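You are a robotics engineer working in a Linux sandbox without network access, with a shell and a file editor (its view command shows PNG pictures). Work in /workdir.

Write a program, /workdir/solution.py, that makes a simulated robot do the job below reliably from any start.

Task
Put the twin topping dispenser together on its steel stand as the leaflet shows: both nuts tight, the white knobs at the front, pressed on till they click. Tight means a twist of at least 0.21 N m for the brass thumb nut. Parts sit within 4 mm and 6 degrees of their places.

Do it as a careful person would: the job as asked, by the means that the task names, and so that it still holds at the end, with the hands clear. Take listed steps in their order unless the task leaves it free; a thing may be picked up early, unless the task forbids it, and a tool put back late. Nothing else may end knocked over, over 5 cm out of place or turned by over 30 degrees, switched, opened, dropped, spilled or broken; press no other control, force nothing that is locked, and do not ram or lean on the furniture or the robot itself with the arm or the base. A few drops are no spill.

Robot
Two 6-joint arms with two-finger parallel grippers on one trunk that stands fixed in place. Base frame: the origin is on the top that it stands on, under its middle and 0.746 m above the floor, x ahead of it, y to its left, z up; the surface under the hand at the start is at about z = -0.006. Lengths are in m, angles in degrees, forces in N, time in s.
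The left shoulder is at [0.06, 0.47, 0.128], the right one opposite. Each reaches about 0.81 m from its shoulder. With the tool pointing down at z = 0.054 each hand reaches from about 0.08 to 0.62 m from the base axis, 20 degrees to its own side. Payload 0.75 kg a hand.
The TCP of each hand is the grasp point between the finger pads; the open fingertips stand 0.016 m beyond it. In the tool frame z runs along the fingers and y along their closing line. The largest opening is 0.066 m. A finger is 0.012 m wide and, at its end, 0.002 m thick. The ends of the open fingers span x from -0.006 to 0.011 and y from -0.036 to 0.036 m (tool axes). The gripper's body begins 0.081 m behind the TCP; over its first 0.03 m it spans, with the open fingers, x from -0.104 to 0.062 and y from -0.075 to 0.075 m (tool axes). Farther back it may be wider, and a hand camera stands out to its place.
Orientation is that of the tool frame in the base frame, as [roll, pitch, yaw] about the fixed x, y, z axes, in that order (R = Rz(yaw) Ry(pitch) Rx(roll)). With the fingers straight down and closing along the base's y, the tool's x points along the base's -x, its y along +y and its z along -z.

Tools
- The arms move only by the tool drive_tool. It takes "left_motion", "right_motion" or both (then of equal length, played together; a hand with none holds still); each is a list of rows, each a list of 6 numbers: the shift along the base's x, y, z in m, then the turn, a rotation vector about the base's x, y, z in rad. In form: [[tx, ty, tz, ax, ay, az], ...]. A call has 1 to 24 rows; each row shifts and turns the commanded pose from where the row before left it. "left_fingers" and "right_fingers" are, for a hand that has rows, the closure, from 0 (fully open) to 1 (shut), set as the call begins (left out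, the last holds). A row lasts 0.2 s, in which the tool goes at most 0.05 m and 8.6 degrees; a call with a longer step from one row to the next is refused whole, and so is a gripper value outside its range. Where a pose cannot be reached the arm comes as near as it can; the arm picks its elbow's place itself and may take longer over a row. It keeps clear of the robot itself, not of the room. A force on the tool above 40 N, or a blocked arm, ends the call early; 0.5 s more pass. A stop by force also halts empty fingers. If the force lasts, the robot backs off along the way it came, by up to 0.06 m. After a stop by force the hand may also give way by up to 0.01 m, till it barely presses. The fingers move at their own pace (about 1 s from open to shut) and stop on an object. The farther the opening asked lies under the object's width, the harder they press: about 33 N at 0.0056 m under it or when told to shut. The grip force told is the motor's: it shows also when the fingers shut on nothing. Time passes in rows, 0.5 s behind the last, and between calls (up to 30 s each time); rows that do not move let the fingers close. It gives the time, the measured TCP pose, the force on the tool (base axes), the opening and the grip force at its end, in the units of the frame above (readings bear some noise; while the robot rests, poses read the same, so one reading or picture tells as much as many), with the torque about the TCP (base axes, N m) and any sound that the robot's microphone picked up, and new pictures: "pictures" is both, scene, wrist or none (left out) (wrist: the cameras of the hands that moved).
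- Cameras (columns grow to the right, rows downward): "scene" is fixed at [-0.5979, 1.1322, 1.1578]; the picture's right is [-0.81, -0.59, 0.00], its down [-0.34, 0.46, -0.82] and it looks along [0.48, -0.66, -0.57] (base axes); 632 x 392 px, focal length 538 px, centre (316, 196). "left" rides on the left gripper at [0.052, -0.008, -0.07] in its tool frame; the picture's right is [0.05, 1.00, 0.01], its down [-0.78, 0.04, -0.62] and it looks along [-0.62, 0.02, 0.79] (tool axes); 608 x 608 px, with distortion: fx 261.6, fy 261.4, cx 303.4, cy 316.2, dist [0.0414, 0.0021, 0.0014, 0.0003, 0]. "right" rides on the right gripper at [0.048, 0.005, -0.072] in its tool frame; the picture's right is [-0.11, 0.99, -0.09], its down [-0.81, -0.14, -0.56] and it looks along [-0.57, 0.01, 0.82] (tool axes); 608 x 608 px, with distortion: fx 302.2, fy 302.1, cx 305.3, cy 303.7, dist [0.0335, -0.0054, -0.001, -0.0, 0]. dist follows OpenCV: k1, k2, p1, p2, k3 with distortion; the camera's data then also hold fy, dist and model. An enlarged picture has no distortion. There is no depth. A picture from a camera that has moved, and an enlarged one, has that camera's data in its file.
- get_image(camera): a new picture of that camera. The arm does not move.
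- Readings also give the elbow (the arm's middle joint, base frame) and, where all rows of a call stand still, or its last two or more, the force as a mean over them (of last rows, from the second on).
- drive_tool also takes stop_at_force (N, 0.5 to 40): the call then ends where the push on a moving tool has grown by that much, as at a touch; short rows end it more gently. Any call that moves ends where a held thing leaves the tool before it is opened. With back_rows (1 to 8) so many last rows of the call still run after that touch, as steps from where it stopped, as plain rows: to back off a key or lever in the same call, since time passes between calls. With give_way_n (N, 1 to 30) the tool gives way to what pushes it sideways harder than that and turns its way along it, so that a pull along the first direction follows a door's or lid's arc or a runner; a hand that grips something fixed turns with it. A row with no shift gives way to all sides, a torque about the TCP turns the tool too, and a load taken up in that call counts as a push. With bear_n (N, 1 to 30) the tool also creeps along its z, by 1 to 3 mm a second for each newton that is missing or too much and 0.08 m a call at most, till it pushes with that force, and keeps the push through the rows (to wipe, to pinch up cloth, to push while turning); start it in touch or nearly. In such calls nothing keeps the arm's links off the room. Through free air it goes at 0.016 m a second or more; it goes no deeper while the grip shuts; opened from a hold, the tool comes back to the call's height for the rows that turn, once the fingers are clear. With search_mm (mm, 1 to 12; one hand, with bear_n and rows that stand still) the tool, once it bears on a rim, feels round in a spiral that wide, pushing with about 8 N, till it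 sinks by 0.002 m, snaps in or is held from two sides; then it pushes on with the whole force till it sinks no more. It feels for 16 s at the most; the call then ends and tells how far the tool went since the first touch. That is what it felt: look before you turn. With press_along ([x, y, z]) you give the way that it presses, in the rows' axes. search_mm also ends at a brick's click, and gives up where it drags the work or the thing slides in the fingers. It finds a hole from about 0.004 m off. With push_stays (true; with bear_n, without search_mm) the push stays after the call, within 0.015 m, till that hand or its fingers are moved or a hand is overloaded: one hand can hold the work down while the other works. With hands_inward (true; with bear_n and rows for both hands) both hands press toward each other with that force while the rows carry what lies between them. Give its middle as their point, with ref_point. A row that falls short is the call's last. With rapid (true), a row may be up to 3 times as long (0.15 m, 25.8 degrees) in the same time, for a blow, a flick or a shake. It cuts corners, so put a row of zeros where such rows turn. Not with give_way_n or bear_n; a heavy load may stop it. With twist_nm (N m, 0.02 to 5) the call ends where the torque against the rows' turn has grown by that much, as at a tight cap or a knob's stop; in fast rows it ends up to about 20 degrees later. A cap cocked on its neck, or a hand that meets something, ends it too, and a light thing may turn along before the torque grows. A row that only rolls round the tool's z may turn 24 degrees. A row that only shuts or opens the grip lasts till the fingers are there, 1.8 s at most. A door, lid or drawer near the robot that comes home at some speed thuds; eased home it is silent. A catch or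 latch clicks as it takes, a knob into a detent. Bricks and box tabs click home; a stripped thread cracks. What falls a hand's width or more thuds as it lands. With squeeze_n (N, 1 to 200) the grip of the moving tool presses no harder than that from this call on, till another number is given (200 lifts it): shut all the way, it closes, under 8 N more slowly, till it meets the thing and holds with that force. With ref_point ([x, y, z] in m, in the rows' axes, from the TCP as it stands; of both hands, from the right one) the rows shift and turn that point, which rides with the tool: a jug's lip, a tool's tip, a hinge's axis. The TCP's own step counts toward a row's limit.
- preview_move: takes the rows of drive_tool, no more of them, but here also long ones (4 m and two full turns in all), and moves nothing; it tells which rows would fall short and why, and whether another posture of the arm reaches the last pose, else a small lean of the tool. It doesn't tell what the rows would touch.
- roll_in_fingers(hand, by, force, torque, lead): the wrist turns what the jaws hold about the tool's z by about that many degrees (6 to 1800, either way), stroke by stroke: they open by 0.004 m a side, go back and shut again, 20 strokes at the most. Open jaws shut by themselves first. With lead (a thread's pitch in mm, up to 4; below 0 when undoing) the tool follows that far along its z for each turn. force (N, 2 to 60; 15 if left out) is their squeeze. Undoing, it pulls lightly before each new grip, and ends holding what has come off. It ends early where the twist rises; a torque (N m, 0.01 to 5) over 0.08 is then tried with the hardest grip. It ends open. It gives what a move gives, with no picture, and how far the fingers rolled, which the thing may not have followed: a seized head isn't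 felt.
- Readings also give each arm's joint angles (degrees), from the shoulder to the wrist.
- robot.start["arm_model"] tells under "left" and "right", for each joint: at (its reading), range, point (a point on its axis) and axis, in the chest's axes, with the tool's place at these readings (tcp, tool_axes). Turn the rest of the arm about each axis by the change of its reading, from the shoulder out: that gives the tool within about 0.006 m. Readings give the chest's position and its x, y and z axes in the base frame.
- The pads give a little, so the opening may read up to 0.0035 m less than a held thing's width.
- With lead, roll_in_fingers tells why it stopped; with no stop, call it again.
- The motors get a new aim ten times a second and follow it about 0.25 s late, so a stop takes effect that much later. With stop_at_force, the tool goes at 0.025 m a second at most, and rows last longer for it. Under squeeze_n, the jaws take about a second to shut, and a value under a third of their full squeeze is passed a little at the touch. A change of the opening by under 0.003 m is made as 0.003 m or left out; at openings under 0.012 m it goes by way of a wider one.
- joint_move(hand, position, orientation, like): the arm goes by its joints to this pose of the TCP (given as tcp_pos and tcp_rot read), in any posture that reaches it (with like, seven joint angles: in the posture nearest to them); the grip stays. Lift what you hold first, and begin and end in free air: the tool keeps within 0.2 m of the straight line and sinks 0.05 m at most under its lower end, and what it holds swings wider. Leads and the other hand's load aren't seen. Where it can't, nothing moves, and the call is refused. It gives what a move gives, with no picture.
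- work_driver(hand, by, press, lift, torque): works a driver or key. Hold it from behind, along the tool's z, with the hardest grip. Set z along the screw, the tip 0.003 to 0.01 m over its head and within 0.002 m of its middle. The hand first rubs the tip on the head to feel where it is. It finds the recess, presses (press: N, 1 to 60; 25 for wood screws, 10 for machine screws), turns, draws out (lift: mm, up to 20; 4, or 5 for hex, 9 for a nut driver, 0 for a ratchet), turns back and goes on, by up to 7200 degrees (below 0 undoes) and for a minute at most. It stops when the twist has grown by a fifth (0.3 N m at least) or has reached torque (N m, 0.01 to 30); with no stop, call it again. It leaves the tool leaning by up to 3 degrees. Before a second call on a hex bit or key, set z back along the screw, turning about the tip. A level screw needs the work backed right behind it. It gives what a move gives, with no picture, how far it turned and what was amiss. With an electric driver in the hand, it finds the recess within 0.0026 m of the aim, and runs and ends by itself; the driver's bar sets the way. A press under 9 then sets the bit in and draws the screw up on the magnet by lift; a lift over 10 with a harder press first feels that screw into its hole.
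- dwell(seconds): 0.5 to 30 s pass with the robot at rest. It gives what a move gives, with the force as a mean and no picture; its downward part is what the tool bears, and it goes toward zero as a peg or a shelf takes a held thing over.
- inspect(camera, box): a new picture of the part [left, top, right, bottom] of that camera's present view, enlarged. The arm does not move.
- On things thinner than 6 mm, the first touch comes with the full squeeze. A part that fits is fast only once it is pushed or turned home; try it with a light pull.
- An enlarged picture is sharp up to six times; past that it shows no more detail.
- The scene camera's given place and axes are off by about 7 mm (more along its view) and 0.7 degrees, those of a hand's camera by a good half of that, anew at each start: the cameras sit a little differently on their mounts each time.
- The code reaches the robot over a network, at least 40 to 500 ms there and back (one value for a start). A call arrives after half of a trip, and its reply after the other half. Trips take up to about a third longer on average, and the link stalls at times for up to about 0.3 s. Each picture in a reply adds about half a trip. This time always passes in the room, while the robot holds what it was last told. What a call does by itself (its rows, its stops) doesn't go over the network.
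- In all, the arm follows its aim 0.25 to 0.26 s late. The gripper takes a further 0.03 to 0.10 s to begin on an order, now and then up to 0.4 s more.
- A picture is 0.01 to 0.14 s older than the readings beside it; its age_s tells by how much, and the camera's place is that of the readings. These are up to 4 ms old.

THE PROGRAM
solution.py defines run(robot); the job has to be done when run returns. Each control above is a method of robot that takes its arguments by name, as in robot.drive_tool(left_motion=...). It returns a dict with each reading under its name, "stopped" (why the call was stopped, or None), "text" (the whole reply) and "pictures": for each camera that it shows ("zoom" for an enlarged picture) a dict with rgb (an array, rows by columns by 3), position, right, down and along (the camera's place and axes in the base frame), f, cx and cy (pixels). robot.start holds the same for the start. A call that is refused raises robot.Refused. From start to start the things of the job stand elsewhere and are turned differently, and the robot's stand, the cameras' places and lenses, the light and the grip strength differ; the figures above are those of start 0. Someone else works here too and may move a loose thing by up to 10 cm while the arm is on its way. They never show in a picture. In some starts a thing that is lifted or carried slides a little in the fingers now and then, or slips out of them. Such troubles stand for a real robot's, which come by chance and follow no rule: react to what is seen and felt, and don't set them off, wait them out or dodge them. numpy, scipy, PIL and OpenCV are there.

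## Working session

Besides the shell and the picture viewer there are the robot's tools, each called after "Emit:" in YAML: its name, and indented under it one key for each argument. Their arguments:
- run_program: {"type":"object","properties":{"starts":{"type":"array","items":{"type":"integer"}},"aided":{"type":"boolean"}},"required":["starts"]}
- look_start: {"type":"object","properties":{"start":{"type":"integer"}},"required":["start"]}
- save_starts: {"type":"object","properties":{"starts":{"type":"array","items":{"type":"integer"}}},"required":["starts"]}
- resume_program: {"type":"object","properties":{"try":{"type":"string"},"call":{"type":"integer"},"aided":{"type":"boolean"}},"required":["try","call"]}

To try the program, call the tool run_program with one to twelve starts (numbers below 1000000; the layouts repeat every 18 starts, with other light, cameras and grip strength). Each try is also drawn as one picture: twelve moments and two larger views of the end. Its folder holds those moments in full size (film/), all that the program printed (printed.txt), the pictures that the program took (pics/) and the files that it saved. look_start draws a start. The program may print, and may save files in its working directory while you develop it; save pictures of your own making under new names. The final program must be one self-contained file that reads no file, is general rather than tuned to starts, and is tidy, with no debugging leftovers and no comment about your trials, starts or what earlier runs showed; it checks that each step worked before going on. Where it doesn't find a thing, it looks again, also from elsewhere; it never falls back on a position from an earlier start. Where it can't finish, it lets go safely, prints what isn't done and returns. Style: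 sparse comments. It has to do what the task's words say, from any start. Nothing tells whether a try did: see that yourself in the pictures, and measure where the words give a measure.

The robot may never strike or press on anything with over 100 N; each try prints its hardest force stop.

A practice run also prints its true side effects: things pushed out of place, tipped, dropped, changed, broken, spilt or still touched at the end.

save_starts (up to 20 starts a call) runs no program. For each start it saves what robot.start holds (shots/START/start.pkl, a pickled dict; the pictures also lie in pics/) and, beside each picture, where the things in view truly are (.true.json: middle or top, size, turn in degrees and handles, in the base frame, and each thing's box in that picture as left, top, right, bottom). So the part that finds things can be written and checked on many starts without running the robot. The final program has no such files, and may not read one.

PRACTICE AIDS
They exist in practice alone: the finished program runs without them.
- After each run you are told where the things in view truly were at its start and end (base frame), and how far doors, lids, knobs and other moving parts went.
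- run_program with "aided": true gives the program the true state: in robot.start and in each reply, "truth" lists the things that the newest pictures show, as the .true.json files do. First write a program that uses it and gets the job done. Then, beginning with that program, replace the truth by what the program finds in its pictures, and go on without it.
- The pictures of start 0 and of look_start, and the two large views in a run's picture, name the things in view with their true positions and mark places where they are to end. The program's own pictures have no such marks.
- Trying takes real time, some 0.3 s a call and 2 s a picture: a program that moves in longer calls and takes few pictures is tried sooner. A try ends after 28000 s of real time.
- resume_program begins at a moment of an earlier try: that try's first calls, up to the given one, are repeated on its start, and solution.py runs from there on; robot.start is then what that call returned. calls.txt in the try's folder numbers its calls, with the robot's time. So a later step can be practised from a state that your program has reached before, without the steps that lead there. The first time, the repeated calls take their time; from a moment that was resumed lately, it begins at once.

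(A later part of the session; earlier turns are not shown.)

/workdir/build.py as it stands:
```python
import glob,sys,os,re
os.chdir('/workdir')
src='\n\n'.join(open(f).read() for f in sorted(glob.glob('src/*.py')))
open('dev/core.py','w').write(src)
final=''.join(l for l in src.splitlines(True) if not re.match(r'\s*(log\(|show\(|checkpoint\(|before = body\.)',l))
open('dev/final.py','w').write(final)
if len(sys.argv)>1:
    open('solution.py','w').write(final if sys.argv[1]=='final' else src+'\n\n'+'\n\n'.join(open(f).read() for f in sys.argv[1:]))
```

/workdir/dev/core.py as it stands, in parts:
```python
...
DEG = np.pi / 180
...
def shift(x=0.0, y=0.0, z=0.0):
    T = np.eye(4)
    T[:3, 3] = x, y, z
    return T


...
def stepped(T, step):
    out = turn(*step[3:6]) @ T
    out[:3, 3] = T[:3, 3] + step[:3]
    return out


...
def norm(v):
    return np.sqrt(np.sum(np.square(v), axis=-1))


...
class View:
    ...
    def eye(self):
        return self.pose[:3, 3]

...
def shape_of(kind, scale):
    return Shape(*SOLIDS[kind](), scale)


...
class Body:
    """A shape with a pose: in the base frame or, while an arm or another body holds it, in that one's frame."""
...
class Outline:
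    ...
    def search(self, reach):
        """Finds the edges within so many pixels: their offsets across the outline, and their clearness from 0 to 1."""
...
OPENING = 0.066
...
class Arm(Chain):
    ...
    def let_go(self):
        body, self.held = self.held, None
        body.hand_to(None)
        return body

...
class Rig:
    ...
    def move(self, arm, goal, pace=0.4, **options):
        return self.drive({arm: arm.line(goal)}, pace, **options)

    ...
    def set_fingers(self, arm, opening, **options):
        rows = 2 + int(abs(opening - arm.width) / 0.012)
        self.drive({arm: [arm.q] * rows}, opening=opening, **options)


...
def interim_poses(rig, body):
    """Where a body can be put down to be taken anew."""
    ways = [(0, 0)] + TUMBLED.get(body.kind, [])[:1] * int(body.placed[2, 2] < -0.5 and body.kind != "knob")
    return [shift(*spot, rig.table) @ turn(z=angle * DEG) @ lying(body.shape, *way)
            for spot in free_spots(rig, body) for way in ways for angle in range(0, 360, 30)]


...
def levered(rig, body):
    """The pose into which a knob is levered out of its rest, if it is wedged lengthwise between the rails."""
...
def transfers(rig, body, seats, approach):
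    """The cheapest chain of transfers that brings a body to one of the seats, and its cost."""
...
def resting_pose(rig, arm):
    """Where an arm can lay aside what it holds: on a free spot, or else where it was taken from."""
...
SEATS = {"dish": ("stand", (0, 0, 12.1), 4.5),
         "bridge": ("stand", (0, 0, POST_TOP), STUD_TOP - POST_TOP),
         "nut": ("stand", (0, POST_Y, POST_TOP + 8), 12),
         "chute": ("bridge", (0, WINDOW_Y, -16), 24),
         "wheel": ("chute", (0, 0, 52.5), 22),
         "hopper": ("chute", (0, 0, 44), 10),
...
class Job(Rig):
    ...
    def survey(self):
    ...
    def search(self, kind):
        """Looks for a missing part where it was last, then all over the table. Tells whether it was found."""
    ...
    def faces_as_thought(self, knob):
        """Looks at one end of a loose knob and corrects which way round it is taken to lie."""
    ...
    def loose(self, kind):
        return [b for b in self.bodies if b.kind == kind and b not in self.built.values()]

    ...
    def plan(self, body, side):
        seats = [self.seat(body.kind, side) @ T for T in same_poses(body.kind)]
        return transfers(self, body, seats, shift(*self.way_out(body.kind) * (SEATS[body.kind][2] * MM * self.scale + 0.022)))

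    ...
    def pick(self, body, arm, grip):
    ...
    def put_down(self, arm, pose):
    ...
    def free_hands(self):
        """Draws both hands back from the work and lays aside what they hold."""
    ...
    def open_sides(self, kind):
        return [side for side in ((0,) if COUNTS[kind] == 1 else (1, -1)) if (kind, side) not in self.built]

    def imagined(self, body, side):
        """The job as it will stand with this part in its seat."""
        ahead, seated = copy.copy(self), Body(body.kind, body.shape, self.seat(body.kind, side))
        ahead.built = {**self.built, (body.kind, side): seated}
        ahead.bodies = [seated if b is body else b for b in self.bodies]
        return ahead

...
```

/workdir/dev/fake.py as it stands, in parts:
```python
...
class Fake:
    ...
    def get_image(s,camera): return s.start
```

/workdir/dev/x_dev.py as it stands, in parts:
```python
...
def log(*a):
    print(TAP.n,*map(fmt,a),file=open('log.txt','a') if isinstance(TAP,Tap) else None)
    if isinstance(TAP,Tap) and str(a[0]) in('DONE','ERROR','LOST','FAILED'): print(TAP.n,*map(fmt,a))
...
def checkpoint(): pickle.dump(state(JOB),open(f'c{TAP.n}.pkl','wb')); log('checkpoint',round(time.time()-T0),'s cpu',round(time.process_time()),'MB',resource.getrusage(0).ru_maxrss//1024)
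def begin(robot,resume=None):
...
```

```bash
cd /workdir && cat > dev/x_drop.py <<'E'
NAMES=dict(dish='spill dish',bridge='dispenser bridge',nut='brass thumb nut',chute='topping chute',wheel='paddle wheel',hopper='topping hopper',knob='paddle knob',lid='hopper lid')
def truth_of(job,kind,near):
    L=[]
    for cam in ('left','right'):
        L+=[t for t in job.robot.get_image(camera=cam).get('truth',[]) if t['name']==NAMES[kind] and norm(np.array(t['centre'][:2])-near[:2])<.13]
    L.sort(key=lambda t:norm(np.array(t['centre'][:2])-near[:2]))
    return [(t['centre'],t['yaw'],t['tilt']) for t in L[:1]]
def run(robot):
    job=begin(robot); job.survey(); TAP.log=[]
    rng=np.random.default_rng(int(abs(job.table)*1e7))
    for kind in ['nut','wheel','knob','chute','lid','hopper','dish','bridge']:
        try:
            checkpoint()
            body=job.loose(kind)[rng.integers(len(job.loose(kind)))]
            if levered(job,body) is not None: body=job.loose(kind)[0]
            arm,grip,pose=transfers(job,body,interim_poses(job,body),shift(z=.04))[0][0]
            job.pick(body,arm,grip)
            up=rng.uniform(0,.08); tilt=rng.normal(0,9 if kind not in('dish','bridge') else 3,2)*DEG
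            goal=stepped(arm.tool,np.r_[rng.normal(0,.008,2),up,tilt,0]); job.move(arm,goal)
            arm.let_go(); job.bodies.remove(body); job.last_seen[kind]=body.pose[:2,3]
            job.set_fingers(arm,OPENING); job.move(arm,shift(z=.03)@arm.tool)
            ok=job.search(kind); new=job.bodies[-1]
            log('DROP',kind,up,ok,ok and new.middle,ok and round(np.arccos(new.pose[2,2])/DEG),ok and round(new.agreement,2),truth_of(job,kind,new.middle if ok else body.pose[:3,3]))
            if not ok: continue
            for _ in range(4):
                ahead=job
                for k in list(SEATS)[:list(SEATS).index(kind)]:
                    for side in ahead.open_sides(k):
                        ahead=ahead.imagined(Body(k,shape_of(k,job.scale),np.eye(4)),side); ahead.bodies=ahead.bodies+[ahead.built[k,side]]
                chain,cost=min((ahead.plan(new,s) for s in ahead.open_sides(kind)),key=lambda x:x[1])
                log('CHAIN',kind,len(chain),cost)
                if not chain or (len(chain)==1 and new.pose[2,2]>.99 and kind not in('bridge','wheel','knob') and not _): break
                arm,grip,pose=chain[0]
                if kind=='knob': log('faces',job.faces_as_thought(new)); 
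                job.pick(new,arm,grip)
                job.put_down(arm,pose if len(chain)>1 else resting_pose(job,arm))
                log('PUT',kind,new.middle,round(np.arccos(new.pose[2,2])/DEG),truth_of(job,kind,new.middle))
                if len(chain)==1: break
        except Exception as e:
            log('FAILED',kind,e if isinstance(e,Failed) else traceback.format_exc()[-400:])
            if isinstance(e,Lost) and e.body in job.bodies: job.bodies.remove(e.body)
            with contextlib.suppress(Exception): job.free_hands()
    checkpoint()
E
python3 build.py dev/x_dev.py dev/x_drop.py
```

```text
(no output)
```

Emit:
run_program:
  starts: [0,2,3,10,11,12]
  aided: true

```text
start 0: the program ran to its end; ended at 573 s after 259 calls; force stops 0; side effects: topping dish was dropped, not set down; picture: runs/064_start0/film.png
truly, at the start (base frame, m): spill dish middle [0.198, -0.482, 0.005], turned -87.0 degrees; dispenser bridge middle [0.199, -0.047, 0.009], turned 95.0 degrees; topping chute middle [0.219, 0.401, 0.023], turned -151.0 degrees; paddle wheel middle [0.246, 0.307, 0.016], turned -50.0 degrees; topping hopper middle [0.464, 0.275, 0.061], turned -59.0 degrees; hopper lid middle [0.421, 0.395, 0.009], turned 61.0 degrees; topping chute middle [0.201, -0.253, 0.023], turned 165.0 degrees; paddle wheel middle [0.437, -0.245, 0.016], turned -74.0 degrees; topping hopper middle [0.549, 0.019, 0.061], turned -171.0 degrees; hopper lid middle [0.424, -0.492, 0.009], turned -27.0 degrees; brass thumb nut middle [0.196, 0.168, 0.002], turned -92.0 degrees; paddle knob middle [0.133, 0.293, 0.018], turned -130.0 degrees; brass thumb nut middle [0.342, -0.26, 0.002], turned -88.0 degrees; paddle knob middle [0.091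, 0.229, 0.017], turned 55.0 degrees; knob rest middle [0.114, 0.259, -0.001], turned -119.0 degrees
truly, at the end (base frame, m): 
200 FAILED lid a lid has been moved
259 FAILED bridge Traceback (most recent call last):
  File "solution.py", line 2282, in run
    arm,grip,pose=transfers(job,body,interim_poses(job,body),shift(z=.04))[0][0]
                  ~~~~~~~~~~~~~~~~~~~~~~~~~~~~~~~~~~~~~~~~~~~~~~~~~~~~~~~~~~~^^^
IndexError: list index out of range

start 2: the program ran to its end; ended at 638 s after 258 calls; force stops 0; side effects: none; picture: runs/064_start2/film.png
truly, at the start (base frame, m): spill dish middle [0.23, -0.296, 0.002], turned -73.0 degrees; dispenser bridge middle [0.167, 0.036, 0.008], turned 89.0 degrees; topping chute middle [0.299, 0.213, 0.019], turned -56.0 degrees; paddle wheel middle [0.187, 0.313, 0.013], turned -101.0 degrees; topping hopper middle [0.436, 0.23, 0.055], turned 166.0 degrees; hopper lid middle [0.297, 0.455, 0.006], turned -61.0 degrees; topping chute middle [0.05, -0.272, 0.019], turned -132.0 degrees; paddle wheel middle [0.424, -0.25, 0.013], turned -85.0 degrees; topping hopper middle [0.46, 0.013, 0.055], turned 102.0 degrees; hopper lid middle [0.435, -0.451, 0.006], turned -174.0 degrees; brass thumb nut middle [0.077, 0.121, 0.0], turned -111.0 degrees; paddle knob middle [0.03, 0.309, 0.014], turned 104.0 degrees; brass thumb nut middle [0.272, -0.21, 0.0], turned -78.0 degrees; paddle knob middle [0.047, 0.242, 0.014], turned -68.0 degrees; leaflet middle [0.615, -0.273, 0.115], turned -81.0 degrees
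truly, at the end (base frame, m): spill dish middle [0.229, -0.396, 0.002], turned -68.0 degrees; dispenser bridge middle [0.167, 0.036, 0.008], turned 89.0 degrees; topping chute middle [0.299, 0.213, 0.019], turned -56.0 degrees; paddle wheel middle [0.145, 0.375, 0.013], turned 114.0 degrees; topping hopper middle [0.436, 0.23, 0.055], turned 166.0 degrees; hopper lid middle [0.297, 0.455, 0.006], turned -61.0 degrees; topping chute middle [-0.007, -0.179, 0.015], turned -170.0 degrees; paddle wheel middle [0.424, -0.25, 0.013], turned -85.0 degrees; topping hopper middle [0.542, -0.012, 0.04], turned 63.0 degrees; hopper lid middle [0.421, -0.455, 0.006], turned -174.0 degrees; brass thumb nut middle [0.077, 0.121, 0.0], turned -111.0 degrees; paddle knob middle [0.038, 0.277, 0.015], turned -68.0 degrees; brass thumb nut middle [0.184, -0.203, 0.0], turned -50.0 degrees; paddle knob middle [0.047, 0.242, 0.014], turned -68.0 degrees; bridge rest middle [0.162, 0.008, -0.002], turned -89.0 degrees; dispenser stand middle [0.294, 0.009, 0.054], turned -83.0 degrees
155 FAILED knob the left arm has no free way
258 FAILED dish a dish has been moved
258 FAILED bridge Traceback (most recent call last):
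  File "solution.py", line 2282, in run
    arm,grip,pose=transfers(job,body,interim_poses(job,body),shift(z=.04))[0][0]
                  ~~~~~~~~~~~~~~~~~~~~~~~~~~~~~~~~~~~~~~~~~~~~~~~~~~~~~~~~~~~^^^
IndexError: list index out of range

start 3: the program ran to its end; ended at 599 s after 277 calls; force stops 0; side effects: topping dish was dropped, not set down; picture: runs/064_start3/film.png
truly, at the start (base frame, m): spill dish middle [0.157, -0.207, 0.009], turned -178.0 degrees; dispenser bridge middle [0.268, 0.043, 0.015], turned 88.0 degrees; topping chute middle [0.516, 0.027, 0.028], turned 52.0 degrees; paddle wheel middle [0.519, 0.368, 0.02], turned -125.0 degrees; topping hopper middle [0.558, 0.206, 0.066], turned 25.0 degrees; hopper lid middle [0.432, 0.256, 0.014], turned 144.0 degrees; topping chute middle [0.237, -0.32, 0.028], turned -113.0 degrees; paddle wheel middle [0.336, -0.342, 0.02], turned -112.0 degrees; topping hopper middle [0.421, -0.208, 0.066], turned 101.0 degrees; hopper lid middle [0.442, -0.37, 0.014], turned 173.0 degrees; brass thumb nut middle [0.177, 0.153, 0.007], turned 79.0 degrees; paddle knob middle [0.198, 0.332, 0.021], turned 78.0 degrees; brass thumb nut middle [0.133, -0.003, 0.007], turned 32.0 degrees; paddle knob middle [0.183, 0.261, 0.021], turned 78.0 degrees; dispenser stand middle [0.39, 0.029, 0.066], turned -93.0 degrees; bridge rest middle [0.268, 0.043, 0.005], turned -92.0 degrees
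truly, at the end (base frame, m): spill dish middle [0.163, -0.212, 0.009], turned -180.0 degrees; dispenser bridge middle [0.268, 0.043, 0.015], turned 88.0 degrees; topping chute middle [0.516, 0.027, 0.028], turned 52.0 degrees; paddle wheel middle [0.519, 0.368, 0.02], turned -125.0 degrees; topping hopper middle [0.69, 0.339, 0.031], turned -106.0 degrees; hopper lid middle [0.42, 0.246, 0.014], turned 146.0 degrees; topping chute middle [0.223, -0.313, 0.028], turned -92.0 degrees; paddle wheel middle [0.103, -0.097, 0.02], turned 1.0 degrees; topping hopper middle [0.421, -0.208, 0.066], turned 101.0 degrees; hopper lid middle [0.442, -0.37, 0.014], turned 173.0 degrees; brass thumb nut middle [0.156, 0.09, 0.007], turned -146.0 degrees; paddle knob middle [0.192, 0.359, 0.019], turned 40.0 degrees; brass thumb nut middle [0.133, -0.003, 0.007], turned 32.0 degrees; paddle knob middle [0.183, 0.261, 0.022], turned 78.0 degrees; bridge rest middle [0.268, 0.043, 0.005], turned -92.0 degrees; knob rest middle [0.191, 0.296, 0.003], turned -102.0 degrees
175 FAILED knob the left arm has no free way
181 FAILED chute a chute has been moved
277 FAILED bridge Traceback (most recent call last):
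  File "solution.py", line 2282, in run
    arm,grip,pose=transfers(job,body,interim_poses(job,body),shift(z=.04))[0][0]
                  ~~~~~~~~~~~~~~~~~~~~~~~~~~~~~~~~~~~~~~~~~~~~~~~~~~~~~~~~~~~^^^
IndexError: list index out of range

start 10: the program ran to its end; ended at 728 s after 329 calls; force stops 0; side effects: topping lid0 was dropped, not set down; picture: runs/064_start10/film.png
truly, at the start (base frame, m): spill dish middle [0.079, -0.241, 0.008], turned -5.0 degrees; dispenser bridge middle [0.205, 0.013, 0.014], turned 76.0 degrees; topping chute middle [0.293, 0.465, 0.025], turned 56.0 degrees; paddle wheel middle [0.486, 0.223, 0.018], turned -91.0 degrees; topping hopper middle [0.58, 0.001, 0.061], turned -116.0 degrees; hopper lid middle [0.524, 0.317, 0.012], turned -178.0 degrees; topping chute middle [0.248, -0.348, 0.025], turned 112.0 degrees; paddle wheel middle [0.351, -0.352, 0.018], turned -127.0 degrees; topping hopper middle [0.455, -0.279, 0.061], turned -108.0 degrees; hopper lid middle [0.481, -0.39, 0.012], turned 67.0 degrees; brass thumb nut middle [0.304, 0.215, 0.006], turned -114.0 degrees; paddle knob middle [0.177, 0.327, 0.02], turned -79.0 degrees; brass thumb nut middle [0.225, -0.211, 0.006], turned 161.0 degrees; paddle knob middle [0.195, 0.256, 0.02], turned 104.0 degrees; leaflet middle [0.652, -0.341, 0.124], turned -91.0 degrees; knob rest middle [0.186, 0.292, 0.003], turned -76.0 degrees
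truly, at the end (base frame, m): 
329 FAILED bridge Traceback (most recent call last):
  File "solution.py", line 2282, in run
    arm,grip,pose=transfers(job,body,interim_poses(job,body),shift(z=.04))[0][0]
                  ~~~~~~~~~~~~~~~~~~~~~~~~~~~~~~~~~~~~~~~~~~~~~~~~~~~~~~~~~~~^^^
IndexError: list index out of range

start 11: the program ran to its end; ended at 1414 s after 495 calls; force stops 0; side effects: topping lid0 was dropped, not set down; picture: runs/064_start11/film.png
truly, at the start (base frame, m): spill dish middle [0.274, -0.265, 0.008], turned -94.0 degrees; dispenser bridge middle [0.219, 0.097, 0.013], turned 90.0 degrees; topping chute middle [0.137, 0.32, 0.026], turned 34.0 degrees; paddle wheel middle [0.333, 0.459, 0.019], turned -110.0 degrees; topping hopper middle [0.546, 0.266, 0.064], turned 64.0 degrees; hopper lid middle [0.493, 0.434, 0.012], turned 33.0 degrees; topping chute middle [0.161, -0.307, 0.026], turned 2.0 degrees; paddle wheel middle [0.366, -0.268, 0.019], turned -84.0 degrees; topping hopper middle [0.566, 0.104, 0.064], turned -31.0 degrees; hopper lid middle [0.476, -0.165, 0.012], turned -142.0 degrees; brass thumb nut middle [0.35, 0.307, 0.006], turned 178.0 degrees; paddle knob middle [0.23, 0.403, 0.02], turned 90.0 degrees; brass thumb nut middle [0.227, -0.143, 0.006], turned 138.0 degrees; paddle knob middle [0.23, 0.335, 0.02], turned 90.0 degrees; dispenser stand middle [0.365, 0.088, 0.064], turned -81.0 degrees; bridge rest middle [0.212, 0.097, 0.003], turned -88.0 degrees
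truly, at the end (base frame, m): 
495 FAILED bridge Traceback (most recent call last):
  File "solution.py", line 2282, in run
    arm,grip,pose=transfers(job,body,interim_poses(job,body),shift(z=.04))[0][0]
                  ~~~~~~~~~~~~~~~~~~~~~~~~~~~~~~~~~~~~~~~~~~~~~~~~~~~~~~~~~~~^^^
IndexError: list index out of range

start 12: the program ran to its end; ended at 633 s after 315 calls; force stops 0; side effects: topping lid0 was dropped, not set down; picture: runs/064_start12/film.png
truly, at the start (base frame, m): spill dish middle [0.254, -0.467, 0.008], turned -11.0 degrees; dispenser bridge middle [0.229, 0.038, 0.014], turned -91.0 degrees; topping chute middle [0.521, 0.173, 0.024], turned -36.0 degrees; paddle wheel middle [0.487, 0.305, 0.018], turned -65.0 degrees; topping hopper middle [0.409, 0.455, 0.058], turned 23.0 degrees; hopper lid middle [0.591, 0.297, 0.012], turned -19.0 degrees; topping chute middle [0.405, 0.172, 0.024], turned -87.0 degrees; paddle wheel middle [0.438, -0.388, 0.018], turned -97.0 degrees; topping hopper middle [0.408, -0.242, 0.058], turned -3.0 degrees; hopper lid middle [0.228, -0.279, 0.012], turned 128.0 degrees; brass thumb nut middle [0.336, 0.273, 0.006], turned 115.0 degrees; paddle knob middle [0.266, 0.394, 0.02], turned 60.0 degrees; brass thumb nut middle [0.334, -0.249, 0.006], turned -82.0 degrees; paddle knob middle [0.228, 0.327, 0.02], turned -32.0 degrees; dispenser stand middle [0.376, -0.027, 0.058], turned -96.0 degrees; bridge rest middle [0.239, 0.055, 0.005], turned -115.0 degrees
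truly, at the end (base frame, m): spill dish middle [0.275, -0.469, 0.008], turned -12.0 degrees; dispenser bridge middle [0.229, 0.038, 0.014], turned -91.0 degrees; topping chute middle [0.499, 0.107, 0.021], turned 19.0 degrees; paddle wheel middle [0.126, 0.019, 0.018], turned -180.0 degrees; topping hopper middle [0.409, 0.455, 0.058], turned 23.0 degrees; hopper lid middle [0.608, 0.292, 0.012], turned -37.0 degrees; topping chute middle [0.405, 0.172, 0.024], turned -87.0 degrees; paddle wheel middle [0.438, -0.388, 0.018], turned -97.0 degrees; topping hopper middle [0.483, -0.281, 0.027], turned 178.0 degrees; hopper lid middle [0.228, -0.279, 0.012], turned 128.0 degrees; brass thumb nut middle [0.336, 0.273, 0.006], turned 115.0 degrees; paddle knob middle [0.084, -0.118, 0.015], turned -30.0 degrees; brass thumb nut middle [0.365, -0.24, 0.006], turned -113.0 degrees; paddle knob middle [0.228, 0.328, 0.02], turned -32.0 degrees; knob rest middle [0.247, 0.361, 0.003], turned -120.0 degrees
315 FAILED bridge Traceback (most recent call last):
  File "solution.py", line 2282, in run
    arm,grip,pose=transfers(job,body,interim_poses(job,body),shift(z=.04))[0][0]
                  ~~~~~~~~~~~~~~~~~~~~~~~~~~~~~~~~~~~~~~~~~~~~~~~~~~~~~~~~~~~^^^
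IndexError: list index out of range
```

```bash
cd /workdir; for s in 0 2 3 10 11 12; do echo "--- $s"; grep "DROP\|CHAIN\|PUT\|FAILED\|faces" runs/064_start$s/log.txt | grep -v bridge | cut -c1-150; done
```

```text
--- 0
67 DROP nut 0.0481 True [142.6 126.7 2.5] 180 0.6 []
67 CHAIN nut 0 inf
98 DROP wheel 0.0721 True [388.8 -561.1 15.5] 0 0.55 []
98 CHAIN wheel 1 4.05
115 PUT wheel [340.0 -379.8 15.4] 0 []
145 DROP knob 0.0502 True [72.2 111.7 8.3] 90 0.57 []
145 CHAIN knob 1 6.45
148 faces True
166 PUT knob [72.4 111.0 8.2] 90 []
195 DROP chute 0.00608 True [212.1 418.8 23.0] 0 0.52 []
195 CHAIN chute 1 4.5
200 FAILED lid a lid has been moved
227 DROP hopper 0.0294 True [0.7 0.1 0.0] 92 0.56 []
227 CHAIN hopper 0 inf
259 DROP dish 0.0339 True [204.5 -484.6 4.2] 0 0.54 []
259 CHAIN dish 1 8.98
--- 2
68 DROP nut 0.0547 True [181.9 -204.6 0.6] 0 0.65 [([0.184, -0.203, 0.0], -50.0, 0)]
68 CHAIN nut 1 3.26
100 DROP wheel 0.0449 True [148.3 373.4 11.9] 0 0.47 [([0.145, 0.375, 0.013], 114.0, 90)]
100 CHAIN wheel 0 inf
151 DROP knob 0.0134 True [38.7 275.8 14.3] 0 0.44 [([0.038, 0.277, 0.015], -68.0, 90)]
151 CHAIN knob 2 9.45
154 faces False
155 FAILED knob the left arm has no free way
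190 DROP chute 0.0558 True [-9.2 -178.9 14.8] 90 0.52 [([-0.007, -0.179, 0.015], -170.0, 90)]
190 CHAIN chute 0 inf
219 DROP lid 0.0235 True [417.0 -460.1 6.0] 0 0.61 [([0.421, -0.455, 0.006], -174.0, 0)]
219 CHAIN lid 1 4.47
253 DROP hopper 0.0279 True [542.0 -17.2 40.5] 90 0.46 [([0.542, -0.012, 0.04], 63.0, 90)]
253 CHAIN hopper 0 inf
258 FAILED dish a dish has been moved
--- 3
67 DROP nut 0.0729 True [153.6 87.1 6.9] 180 0.66 [([0.156, 0.09, 0.007], -146.0, 180)]
67 CHAIN nut 0 inf
100 DROP wheel 0.0181 True [297.9 -337.2 19.3] 0 0.55 [([0.304, -0.333, 0.02], -119.0, 90)]
100 CHAIN wheel 1 3.73
118 PUT wheel [100.2 -99.0 19.7] 0 [([0.103, -0.097, 0.02], 1.0, 90)]
168 DROP knob 0.012 True [191.2 353.9 17.9] 0 0.37 [([0.192, 0.359, 0.019], 40.0, 24)]
168 CHAIN knob 2 8.41
174 faces False
175 FAILED knob the left arm has no free way
181 FAILED chute a chute has been moved
215 DROP lid 0.0608 True [418.9 240.2 13.3] 0 0.52 [([0.42, 0.246, 0.014], 146.0, 0)]
215 CHAIN lid 1 6.77
245 DROP hopper 0.0267 True [689.0 330.7 31.1] 92 0.59 [([0.69, 0.339, 0.031], -106.0, 92)]
245 CHAIN hopper 0 inf
277 DROP dish 0.0441 True [158.4 -215.0 7.8] 0 0.46 [([0.163, -0.212, 0.009], -180.0, 0)]
277 CHAIN dish 1 4.72
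--- 10
69 DROP nut 0.0706 True [232.2 176.2 5.1] 180 0.57 []
69 CHAIN nut 0 inf
104 DROP wheel 0.0269 True [358.7 -369.3 18.3] 0 0.62 []
104 CHAIN wheel 1 3.93
123 PUT wheel [320.1 -239.7 18.0] 0 []
155 DROP knob 0.0707 True [295.7 297.9 15.4] 0 0.56 []
155 CHAIN knob 1 5.17
158 faces True
178 PUT knob [79.9 259.8 15.1] 0 []
211 DROP chute 0.0326 True [354.5 -479.7 20.6] 72 0.47 []
211 CHAIN chute 1 5.04
233 PUT chute [500.5 -59.9 25.1] 0 []
269 DROP lid 0.0415 True [514.2 300.2 11.1] 0 0.54 []
269 CHAIN lid 1 5.04
300 DROP hopper 0.0575 True [633.9 -17.7 42.4] 72 0.54 []
300 CHAIN hopper 0 inf
329 DROP dish 0.0398 True [81.9 -244.7 7.7] 0 0.55 []
329 CHAIN dish 1 4.74
--- 11
68 DROP nut 0.0196 True [372.3 257.3 5.2] 180 0.67 []
68 CHAIN nut 0 inf
105 DROP wheel 0.0597 True [310.2 460.6 18.6] 0 0.63 []
105 CHAIN wheel 1 3.32
124 PUT wheel [80.6 120.0 18.4] 0 []
159 DROP knob 0.000755 True [328.0 413.3 15.6] 0 0.6 []
159 CHAIN knob 2 7.53
164 faces True
183 PUT knob [81.2 219.8 15.4] 0 []
183 CHAIN knob 1 5
186 faces True
205 PUT knob [80.1 219.8 15.4] 0 []
293 DROP chute 0.0536 True [633.0 72.6 25.9] 67 0.66 []
293 CHAIN chute 0 inf
328 DROP lid 0.0604 True [454.5 422.4 11.8] 0 0.6 []
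328 CHAIN lid 1 4.09
462 DROP hopper 0.0654 False False False False []
495 DROP dish 0.0171 True [275.1 -265.8 7.5] 0 0.57 []
495 CHAIN dish 1 6.54
--- 12
76 DROP nut 0.059 True [361.0 -239.1 5.8] 180 0.59 []
76 CHAIN nut 0 inf
108 DROP wheel 0.0164 True [499.4 303.2 17.1] 0 0.61 []
108 CHAIN wheel 1 3.52
130 PUT wheel [121.2 19.3 17.4] 0 []
168 DROP knob 0.0221 True [307.8 213.9 14.8] 0 0.6 []
168 CHAIN knob 1 6.28
172 faces True
194 PUT knob [80.6 -119.2 14.8] 0 []
226 DROP chute 0.00525 True [494.1 107.1 19.6] 90 0.56 []
226 CHAIN chute 0 inf
252 DROP lid 0.0786 True [602.3 291.8 11.5] 0 0.6 []
252 CHAIN lid 1 5.09
283 DROP hopper 0.053 True [478.7 -279.4 26.9] 92 0.47 [([0.483, -0.281, 0.027], 178.0, 92)]
283 CHAIN hopper 0 inf
315 DROP dish 0.0102 True [271.0 -468.4 8.0] 0 0.52 [([0.275, -0.469, 0.008], -12.0, 0)]
315 CHAIN dish 1 4.32
```

```bash
cd /workdir && grep -a "slipped\|left the tool\|not in the fingers" runs/*/log.txt | cut -c1-230; cat src/32_parts.py; cat src/35_robot.py
```

```text
runs/033_start4/log.txt:564   > drive_tool heard: thud | stopped in row 4 (left hand): the held thing left the tool; the commanded pose is now the measured one
runs/033_start4/log.txt:564 FAILED a knob slipped out of the fingers
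runs/033_start4/log.txt:944   > drive_tool stopped in row 7 (left hand): the held thing left the tool; the commanded pose is now the measured one
runs/033_start4/log.txt:944 FAILED a lid slipped out of the fingers
runs/033_start5/log.txt:99   > drive_tool stopped in row 7 (left hand): the held thing left the tool; the commanded pose is now the measured one
runs/033_start5/log.txt:99 FAILED a bridge slipped out of the fingers
runs/037_start12/log.txt:161   > drive_tool stopped in row 13 (left hand): the held thing left the tool; the commanded pose is now the measured one
runs/037_start4/log.txt:66   > drive_tool stopped in row 7 (left hand): the held thing left the tool; the commanded pose is now the measured one
runs/037_start4/log.txt:66 FAILED a dish slipped out of the fingers
runs/053_start12/log.txt:165   > drive_tool stopped in row 6 (left hand): the held thing left the tool; the commanded pose is now the measured one
runs/056_start12/log.txt:177   > drive_tool stopped in row 7 (left hand): the held thing left the tool; the commanded pose is now the measured one
runs/056_start12/log.txt:200   > drive_tool stopped in row 6 (left hand): the held thing left the tool; the commanded pose is now the measured one
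runs/056_start12/log.txt:338   > drive_tool stopped in row 7 (left hand): the held thing left the tool; the commanded pose is now the measured one
runs/058_start12/log.txt:187   > drive_tool stopped in row 3 (left hand): the held thing left the tool; the commanded pose is now the measured one
# ---------------------------------------------------------------- the dispenser's parts, in mm
# In a part's frame x runs from front to back, y along the bridge and z up.

ALONG_X = turn(y=np.pi / 2)
POST_Y, POST_TOP, STUD_TOP, WINDOW_Y = 125, 105, 125, 50


def wall(*rings):
    """A closed wall from the rings along which the corners of its cross section run."""
    rings = np.array(rings, float)
    return [Solid(rings[:, i - 1], rings[:, i]) for i in range(rings.shape[1])]


def bar(length, y, z, radius):
    """A bar along x with rounded edges."""
    ends = (rounded(np.ptp(z) / 2, np.ptp(span(y)) / 2, end, radius) for end in span(length))
    return Solid(*ends).moved(shift(0, np.mean(span(y)) * MM, np.mean(z) * MM) @ ALONG_X)


def stand_solids():
    across = turn(z=np.pi / 2)
    plate = [bar(56.7, 139.6, (0, 12.6), 3.1), bar(136.5, 59.8, (0, 12.6), 3.1).moved(across)]
    ribs = paired(bar(69.6, (29.7, 33.6), (11, 16.8), 0.6).moved(across), bar(23.7, (86.5, 90.3), (11, 16.8), 0.6))
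    post = [rod(7, (12, 103.4), POST_Y), Solid(circle(7, 103.4, POST_Y), circle(5.8, POST_TOP, POST_Y))]
    stud = [rod(3.95, (POST_TOP, 124), POST_Y), Solid(circle(3.95, 124, POST_Y), circle(2.9, STUD_TOP, POST_Y))]
    return plate + ribs + paired(*post, *stud), []


def dish_solids():
    def ring(inset, z):
        return rounded(28 - inset, 85 - inset, z, 8.5 - inset)

    foot = [ring(3.2 - 3 * np.sin(angle), 3 - 3 * np.cos(angle)) for angle in np.linspace(0, np.pi / 2, 5)]
    return [Solid(ring(2.3, 0.5), ring(2.3, 3))] + wall(*foot, ring(0.2, 19.8), ring(2.7, 19.8), ring(3.4, 0)), []


def bridge_solids():
    z = (0.15, 7.85)
    holes = [hole(4.6, end, facing, y) for y in (-POST_Y, POST_Y) for end, facing in zip(z, (-1, 1))]
    return [box(15.6, 31.4, z)] + paired(box((15.6, 27.9), 139.7, z), box(15.6, (68.6, 139.7), z)), holes


def nut_solids():
    solids = [rod(14.8, (4, 15.2)), Solid(circle(14.8, 15.2), circle(14, 16)), rod(9, (0, 4))]
    return solids, [hole(4.3, 16, 1), hole(4.3, 0, -1)]


def notched_tube(z, beside_notch):
    return paired(box(23, (25, 28), z), box((20, 23), (6.8, 25), z), box((20, 23), (-25, -6.8), z),
                  box((20, 23), 6.8, beside_notch))


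def chute_solids():
    floor = paired(box(20, (15, 25), (24, 27)), box((12, 20), 15, (24, 27)))
    spout = paired(box(15, (15, 18), (0, 24)), box((12, 15), 15, (0, 24)))
    return notched_tube((24, 54), (24, 46.5)) + floor + spout, []


def wheel_solids():
    paddles = [box(1, 22.5, 18).moved(turn(z=k * np.pi / 3)) for k in range(3)]
    shaft = [rod(6, (-44.5, 26)), Solid(circle(4.6, -46), circle(6, -44.5)), rod(9.9, 18)]
    return [s.moved(ALONG_X) for s in shaft + paddles], []


def hopper_solids():
    tabs = paired(box(20, (28.5, 31.5), (0, 18)), box((23.5, 26.5), (11, 25), (0, 18)),
                  box((23.5, 26.5), (-25, -11), (0, 18)))
    funnel = wall(rectangle(23, 28, 36), rectangle(48, 28, 66), rectangle(45, 25, 66), rectangle(20, 25, 36))
    top = paired(box(48, (25, 28), (66, 125)), box((45, 48), 25, (66, 125)))
    return notched_tube((10, 36), (15.5, 36)) + tabs + funnel + top, []


def knob_solids():
    solids = [rod(17.2, (-11, 13)), Solid(circle(15.2, -13), circle(17.2, -11))]
    return [s.moved(ALONG_X) for s in solids], [hole(7.75, 13, 1, T=ALONG_X)]


def lid_solids():
    return [box(43.7, 23.7, (0, 8)), box(49, 29, (8, 12)), box(18.5, 6, (12, 28))], []


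def rest_solids():
    return [box(60, 20, (0, 5))] + paired(box((19.5, 23.5), 20, (5, 9)), box((48.5, 52.5), 20, (5, 9))), []


def leaflet_solids():
    return [Solid(rectangle((-94, -91), 205, 0), rectangle((55, 58), 205, 259)), box((-91, 94), 205, (-2, -1))], []


SOLIDS = {"stand": stand_solids, "dish": dish_solids, "bridge": bridge_solids, "nut": nut_solids,
          "chute": chute_solids, "wheel": wheel_solids, "hopper": hopper_solids, "knob": knob_solids,
          "lid": lid_solids, "rest": rest_solids, "leaflet": leaflet_solids}
ROUND_ABOUT = {"nut": (0, 0, 1), "knob": (1, 0, 0)}


@functools.lru_cache(maxsize=64)
def shape_of(kind, scale):
    return Shape(*SOLIDS[kind](), scale)
FINGER = Shape([Solid(rectangle((-3, 6.3), (0, 2), 16), rectangle((-18, 26), (1, 19), -39)),
                Solid(rectangle((-18, 28), (1, 21), -39), rectangle((-21, 31), (1.5, 24), -48)),
                box((-21, 30), (1.5, 25), (-82, -48))])
PALM = Shape([box((-24, 28), 76, (-114, -80)), box((25, 66), 18, (-102, -76)), box(24, 28, (-215, -114)),
              box((-106, -20), 36, (-148, -100))])
LINK = Shape([box(28, 32, (-30, 325))])
FOOT = Shape([box((-200, 105), 108, (-10, 20)), rod(75, (20, 170))])
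# where the robot will not take a hand
KEEP_OUT = Shape([rod(118, (-10, 94)), rod(62, (94, 140))])
POLE = Shape([rod(54, (-10, 40)), Solid(circle(48, 40), circle(38, 92)),
              Solid(rectangle((-25, 22), 22, 92), rectangle((-330, -130), 30, 800))])


def robot_bodies(arm, joints, width):
    """Shapes and poses of the fingers, the palm, the forearm and the upper arm."""
    upper, fore, _, tool = (arm.foot @ T for T in arm.frames(joints + arm.offsets))
    return hand_bodies(tool, width) + [(LINK, fore), (LINK, upper)]


def hand_bodies(tool, width):
    return [(FINGER, tool @ shift(y=width / 2)), (FINGER, tool @ np.diag([1, -1, 1, 1]) @ shift(y=width / 2)), (PALM, tool)]


def robot_mask(view):
    """Where the camera's own fingers fill its picture."""
    mask = np.zeros(view.rgb.shape[:2], np.uint8)
    for shape, pose in hand_bodies(view.tools[view.arm], view.widths[view.arm])[:2]:
        points = apply(pose, shape.points)
        pixels = view.project(points[(points - view.eye) @ view.pose[:3, 2] > 0.01])
        cv2.fillConvexPoly(mask, cv2.convexHull(pixels.astype(np.int32)), 1)
    grow = 2 * int(0.014 * view.focal[0]) + 1
    return cv2.dilate(mask, np.ones((grow, grow), np.uint8))
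```

```bash
cd /workdir && cat src/40_fit.py; ls runs/064_start3/*.jpg | head -40
```

```text
# ---------------------------------------------------------------- fitting shapes to edges

class Body:
    """A shape with a pose: in the base frame or, while an arm or another body holds it, in that one's frame."""

    def __init__(self, kind, shape, pose):
        self.kind, self.shape, self.pose = kind, shape, pose
        self.holder, self.agreement = None, 0.0

    @property
    def placed(self):
        return self.holder.placed @ self.pose if self.holder else self.pose

    @property
    def middle(self):
        return apply(self.placed, self.shape.middle)

    def frame(self, view):
        return self.holder.pose_in(view) if self.holder else np.eye(4)

    def pose_in(self, view):
        return self.frame(view) @ self.pose

    def hand_to(self, holder):
        self.pose, self.holder = inv(holder.placed) @ self.placed if holder else self.placed, holder

    def stack(self):
        """This body and those that it rests on."""
        return [self] + (self.holder.stack() if isinstance(self.holder, Body) else [])


def hidden(eye, points, blockers):
    """Which points lie behind one of the (shape, pose) pairs."""
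    out = np.zeros(len(points), bool)
    rays = points - eye
    for shape, pose in blockers:
        middle = apply(pose, shape.middle) - eye
        nearest = np.clip(rays @ middle / np.sum(rays * rays, 1), 0, 1)[:, None] * rays
        near = np.flatnonzero(~out & (norm(nearest - middle) < shape.radius))
        if len(near):
            back = inv(pose)
            out[near] = shape.hides(apply(back, eye), apply(back, points[near])).any(1)
    return out


class Outline:
    """The edge points of a body that a view shows, and the picture's edges beside each."""

    def __init__(self, view, body, others=(), gap=3.5):
        self.view, self.body = view, body
        shape, pose = body.shape, body.pose_in(view)
        eye = apply(inv(pose), view.eye)
        index = shape.facing(eye)
        points = apply(pose, shape.points[index])
        pixels = view.project(points)
        along = view.project(apply(pose, shape.points[index] + shape.tangents[index] * 1e-4)) - pixels
        run = np.cumsum(norm(along) * shape.lengths[index] / 1e-4) // gap
        keep = np.flatnonzero((np.diff(run, prepend=-1) > 0) & view.shows(pixels, 5))
        if len(keep):
            keep = keep[sample(view.fingers, pixels[None, keep])[0] == 0]
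            keep = keep[~shape.hides(eye, shape.points[index[keep]]).any(1)]
            blockers = [(b.shape, b.pose_in(view)) for b in others if b is not body] + view.links
            keep = keep[~hidden(view.eye, points[keep], blockers)]
        self.index, self.pixels, self.along = index[keep], pixels[keep], unit(along[keep])
        self.across = self.along[:, ::-1] * [1, -1]
        self.pixel_size = view.pixel_size(apply(pose, shape.middle))

    def __len__(self):
        return len(self.index)

    def search(self, reach):
        """Finds the edges within so many pixels: their offsets across the outline, and their clearness from 0 to 1."""
        steps = np.arange(-reach - 2, reach + 3)
        spots = (self.pixels[:, None, None] + self.along[:, None, None] * np.arange(-2.4, 3, 1.6)[:, None, None]
                 + self.across[:, None, None] * steps[:, None])
        strips = sample(self.view.tones, spots.reshape(len(self), -1, 2)).reshape(len(self), 4, -1, 3).mean(1)
        slope = norm(strips[:, 2:] - strips[:, :-2])
        before, here, after = slope[:, :-2], slope[:, 1:-1], slope[:, 2:]
        strongest = cv2.dilate(slope, np.ones((1, 7)))[:, 1:-1]
        peak = (here > before) & (here >= after) & (here > 0.3 * strongest)
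        strength = np.maximum(here - self.view.grain, 0) * peak
        self.clearness = strength / (strength + 2 * self.view.grain + 4)
        self.offsets = steps[2:-2] + np.clip(vertex_offset(before, here, after), -0.5, 0.5)
        return self

    def points(self):
        return apply(self.body.pose_in(self.view), self.body.shape.points[self.index])

    def misses(self, tolerance):
        """Each point's distance to its likeliest edge, in pixels, and that edge's weight."""
        moved = np.sum((self.view.project(self.points()) - self.pixels) * self.across, 1)
        gaps = self.offsets - moved[:, None]
        likely = self.clearness * np.exp(-0.5 * (gaps / tolerance) ** 2)
        best = np.arange(len(self)), likely.argmax(1)
        return gaps[best], likely[best]

    def gradients(self):
        points = self.points()
        moved = self.view.project(points[:, None] + np.eye(3) * 1e-5) - self.view.project(points)[:, None]
        return np.sum(moved * self.across[:, None], 2) / 1e-5


VIEW_SPREAD = np.repeat([0.7 * MM, 0.12 * DEG], 3)
ADRIFT = np.repeat([3 * MM, 3 * DEG], 3)
LYING = np.array([20 * MM, 20 * MM, 0.7 * MM, 0.05 * DEG, 0.05 * DEG, 20 * DEG])


def fit(spreads, views, others=(), start=3 * MM, end=0.3 * MM, steady=True):
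    """Moves bodies till their outlines lie on the pictures' edges.

    Each body is tied to its present pose by its spread, given in the base frame. Unless the views are steady they are
    corrected as well, which makes the bodies' poses exact relative to each other.
    """
    bodies = list(spreads)
    stations = {}
    for view in views:
        stations.setdefault(view.joints[view.arm].round(3).tobytes(), []).append(view)
    stiffness = np.concatenate(list(spreads.values()) + [VIEW_SPREAD * (1e-3 if steady else 1)] * len(stations)) ** -2
    state = np.zeros(len(stiffness))
    for tolerance in np.geomspace(start, end, int(np.log2(start / end) * 1.3) + 2):
        outlines = []
        for (j, station), body in itertools.product(enumerate(stations.values(), len(bodies)), bodies):
            stack = [b for b in body.stack() if b in spreads]
            columns = np.concatenate([6 * i + np.arange(6) for i in [j, *map(bodies.index, stack)]])
            for outline in filter(None, (Outline(view, body, others) for view in station)):
                width = np.clip(tolerance / outline.pixel_size, 0.8, 16)
                outlines.append((outline.search(int(3 * width) + 2), width, stack, columns))
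        for _ in range(4):
            normal, pull = np.diag(stiffness), -stiffness * state
            for outline, width, stack, columns in outlines:
                view, points, slope = outline.view, outline.points(), outline.gradients()
                miss, weight = outline.misses(width)
                pivots = [view.eye] + [b.pose_in(view)[:3, 3] for b in stack]
                effect = np.hstack([np.c_[slope, np.cross(points - pivot, slope)] for pivot in pivots])
                effect[:, :6] *= -1
                weighted = effect.T * weight / (1.5 * width) ** 2
                normal[np.ix_(columns, columns)] += weighted @ effect
                pull[columns] += weighted @ miss
            steps = np.linalg.solve(normal, pull)
            state += steps
            steps = steps.reshape(-1, 6)
            for body, step in zip(bodies, steps):
                pose = body.pose_in(views[-1])
                axis = pose[:3, :3] @ ROUND_ABOUT.get(body.kind, (0, 0, 0))
                step[3:] -= axis * (axis @ step[3:])
                body.pose = inv(body.frame(views[-1])) @ stepped(pose, step)
            for station, step in zip(stations.values(), steps[len(bodies):]):
                for view in station:
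                    view.pose = stepped(view.pose, step)


def agreement(body, views, others=(), tolerance=0.6 * MM):
    """How much of a body's outline lies on edges of the pictures, from 0 to 1."""
    weights = [np.zeros(15)]
    for outline in filter(None, (Outline(view, body, others) for view in views)):
        width = np.clip(tolerance / outline.pixel_size, 0.9, 4)
        weights.append(outline.search(int(3 * width)).misses(width)[1])
    return np.concatenate(weights).mean()


def refit(body, guesses, views, others, good=0.52):
    """Fits a body from one guess of its pose after the other, till it fits well. Tells how well the best one does."""
    results = []
    for body.pose in guesses:
        fit({body: ADRIFT}, views, others, 3.5 * MM, 0.5 * MM)
        results.append((agreement(body, views, others, 0.8 * MM), body.pose))
        if results[-1][0] > good:
            break
    score, body.pose = max(results, key=lambda result: result[0])
    log("refit", [round(r[0], 2) for r in results]) if len(results) > 1 else None
    return score


def best_views(body, views, others, count):
    shown = np.array([len(Outline(view, body, others)) for view in views])
    return [views[i] for i in np.argsort(-shown)[:count] if shown[i] > 0.25 * shown.max()]
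runs/064_start3/v042_look.jpg
runs/064_start3/v047_held.jpg
runs/064_start3/v065_search.jpg
runs/064_start3/v072_look.jpg
runs/064_start3/v079_held.jpg
runs/064_start3/v098_search.jpg
runs/064_start3/v103_look.jpg
runs/064_start3/v108_held.jpg
runs/064_start3/v112_held.jpg
runs/064_start3/v123_look.jpg
runs/064_start3/v128_held.jpg
runs/064_start3/v166_search.jpg
runs/064_start3/v174_look.jpg
runs/064_start3/v181_look.jpg
runs/064_start3/v186_look.jpg
runs/064_start3/v194_held.jpg
runs/064_start3/v213_search.jpg
runs/064_start3/v219_look.jpg
runs/064_start3/v226_held.jpg
runs/064_start3/v243_search.jpg
runs/064_start3/v250_look.jpg
runs/064_start3/v256_held.jpg
runs/064_start3/v275_search.jpg
```

```bash
cd /workdir && python3 -c "
import cv2,numpy as np
im=cv2.imread('runs/064_start3/v166_search.jpg'); n=im.shape[1]//608; print(n)
L=[cv2.resize(im[100:420,i*608+144:i*608+464],(440,440)) for i in range(n)]
L+=[L[0]*0]*(-n%4)
cv2.imwrite('/tmp/m.png',np.vstack([np.hstack(L[i:i+4]) for i in range(0,len(L),4)]))"; awk '$1>=128 && $1<=168' runs/064_start3/log.txt | grep -v anchor | cut -c1-300
```

```text
8
128 held [-0.6 -0.0 -0.8 | -0.1 -0.2 -0.0] 0.676
147 rated knob [(0.36, '[191.3 354.0 17.9]', 1.0), (0.36, '[91.2 -122.7 12.2]', 0.0)]
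166 search 8 [(array([0.19, 0.35, 0.02]), array([ 0., -0.,  1.]), 0.3664332365437613)]
168 DROP knob 0.012 True [191.2 353.9 17.9] 0 0.37 [([0.192, 0.359, 0.019], 40.0, 24)]
168 CHAIN knob 2 8.41
```

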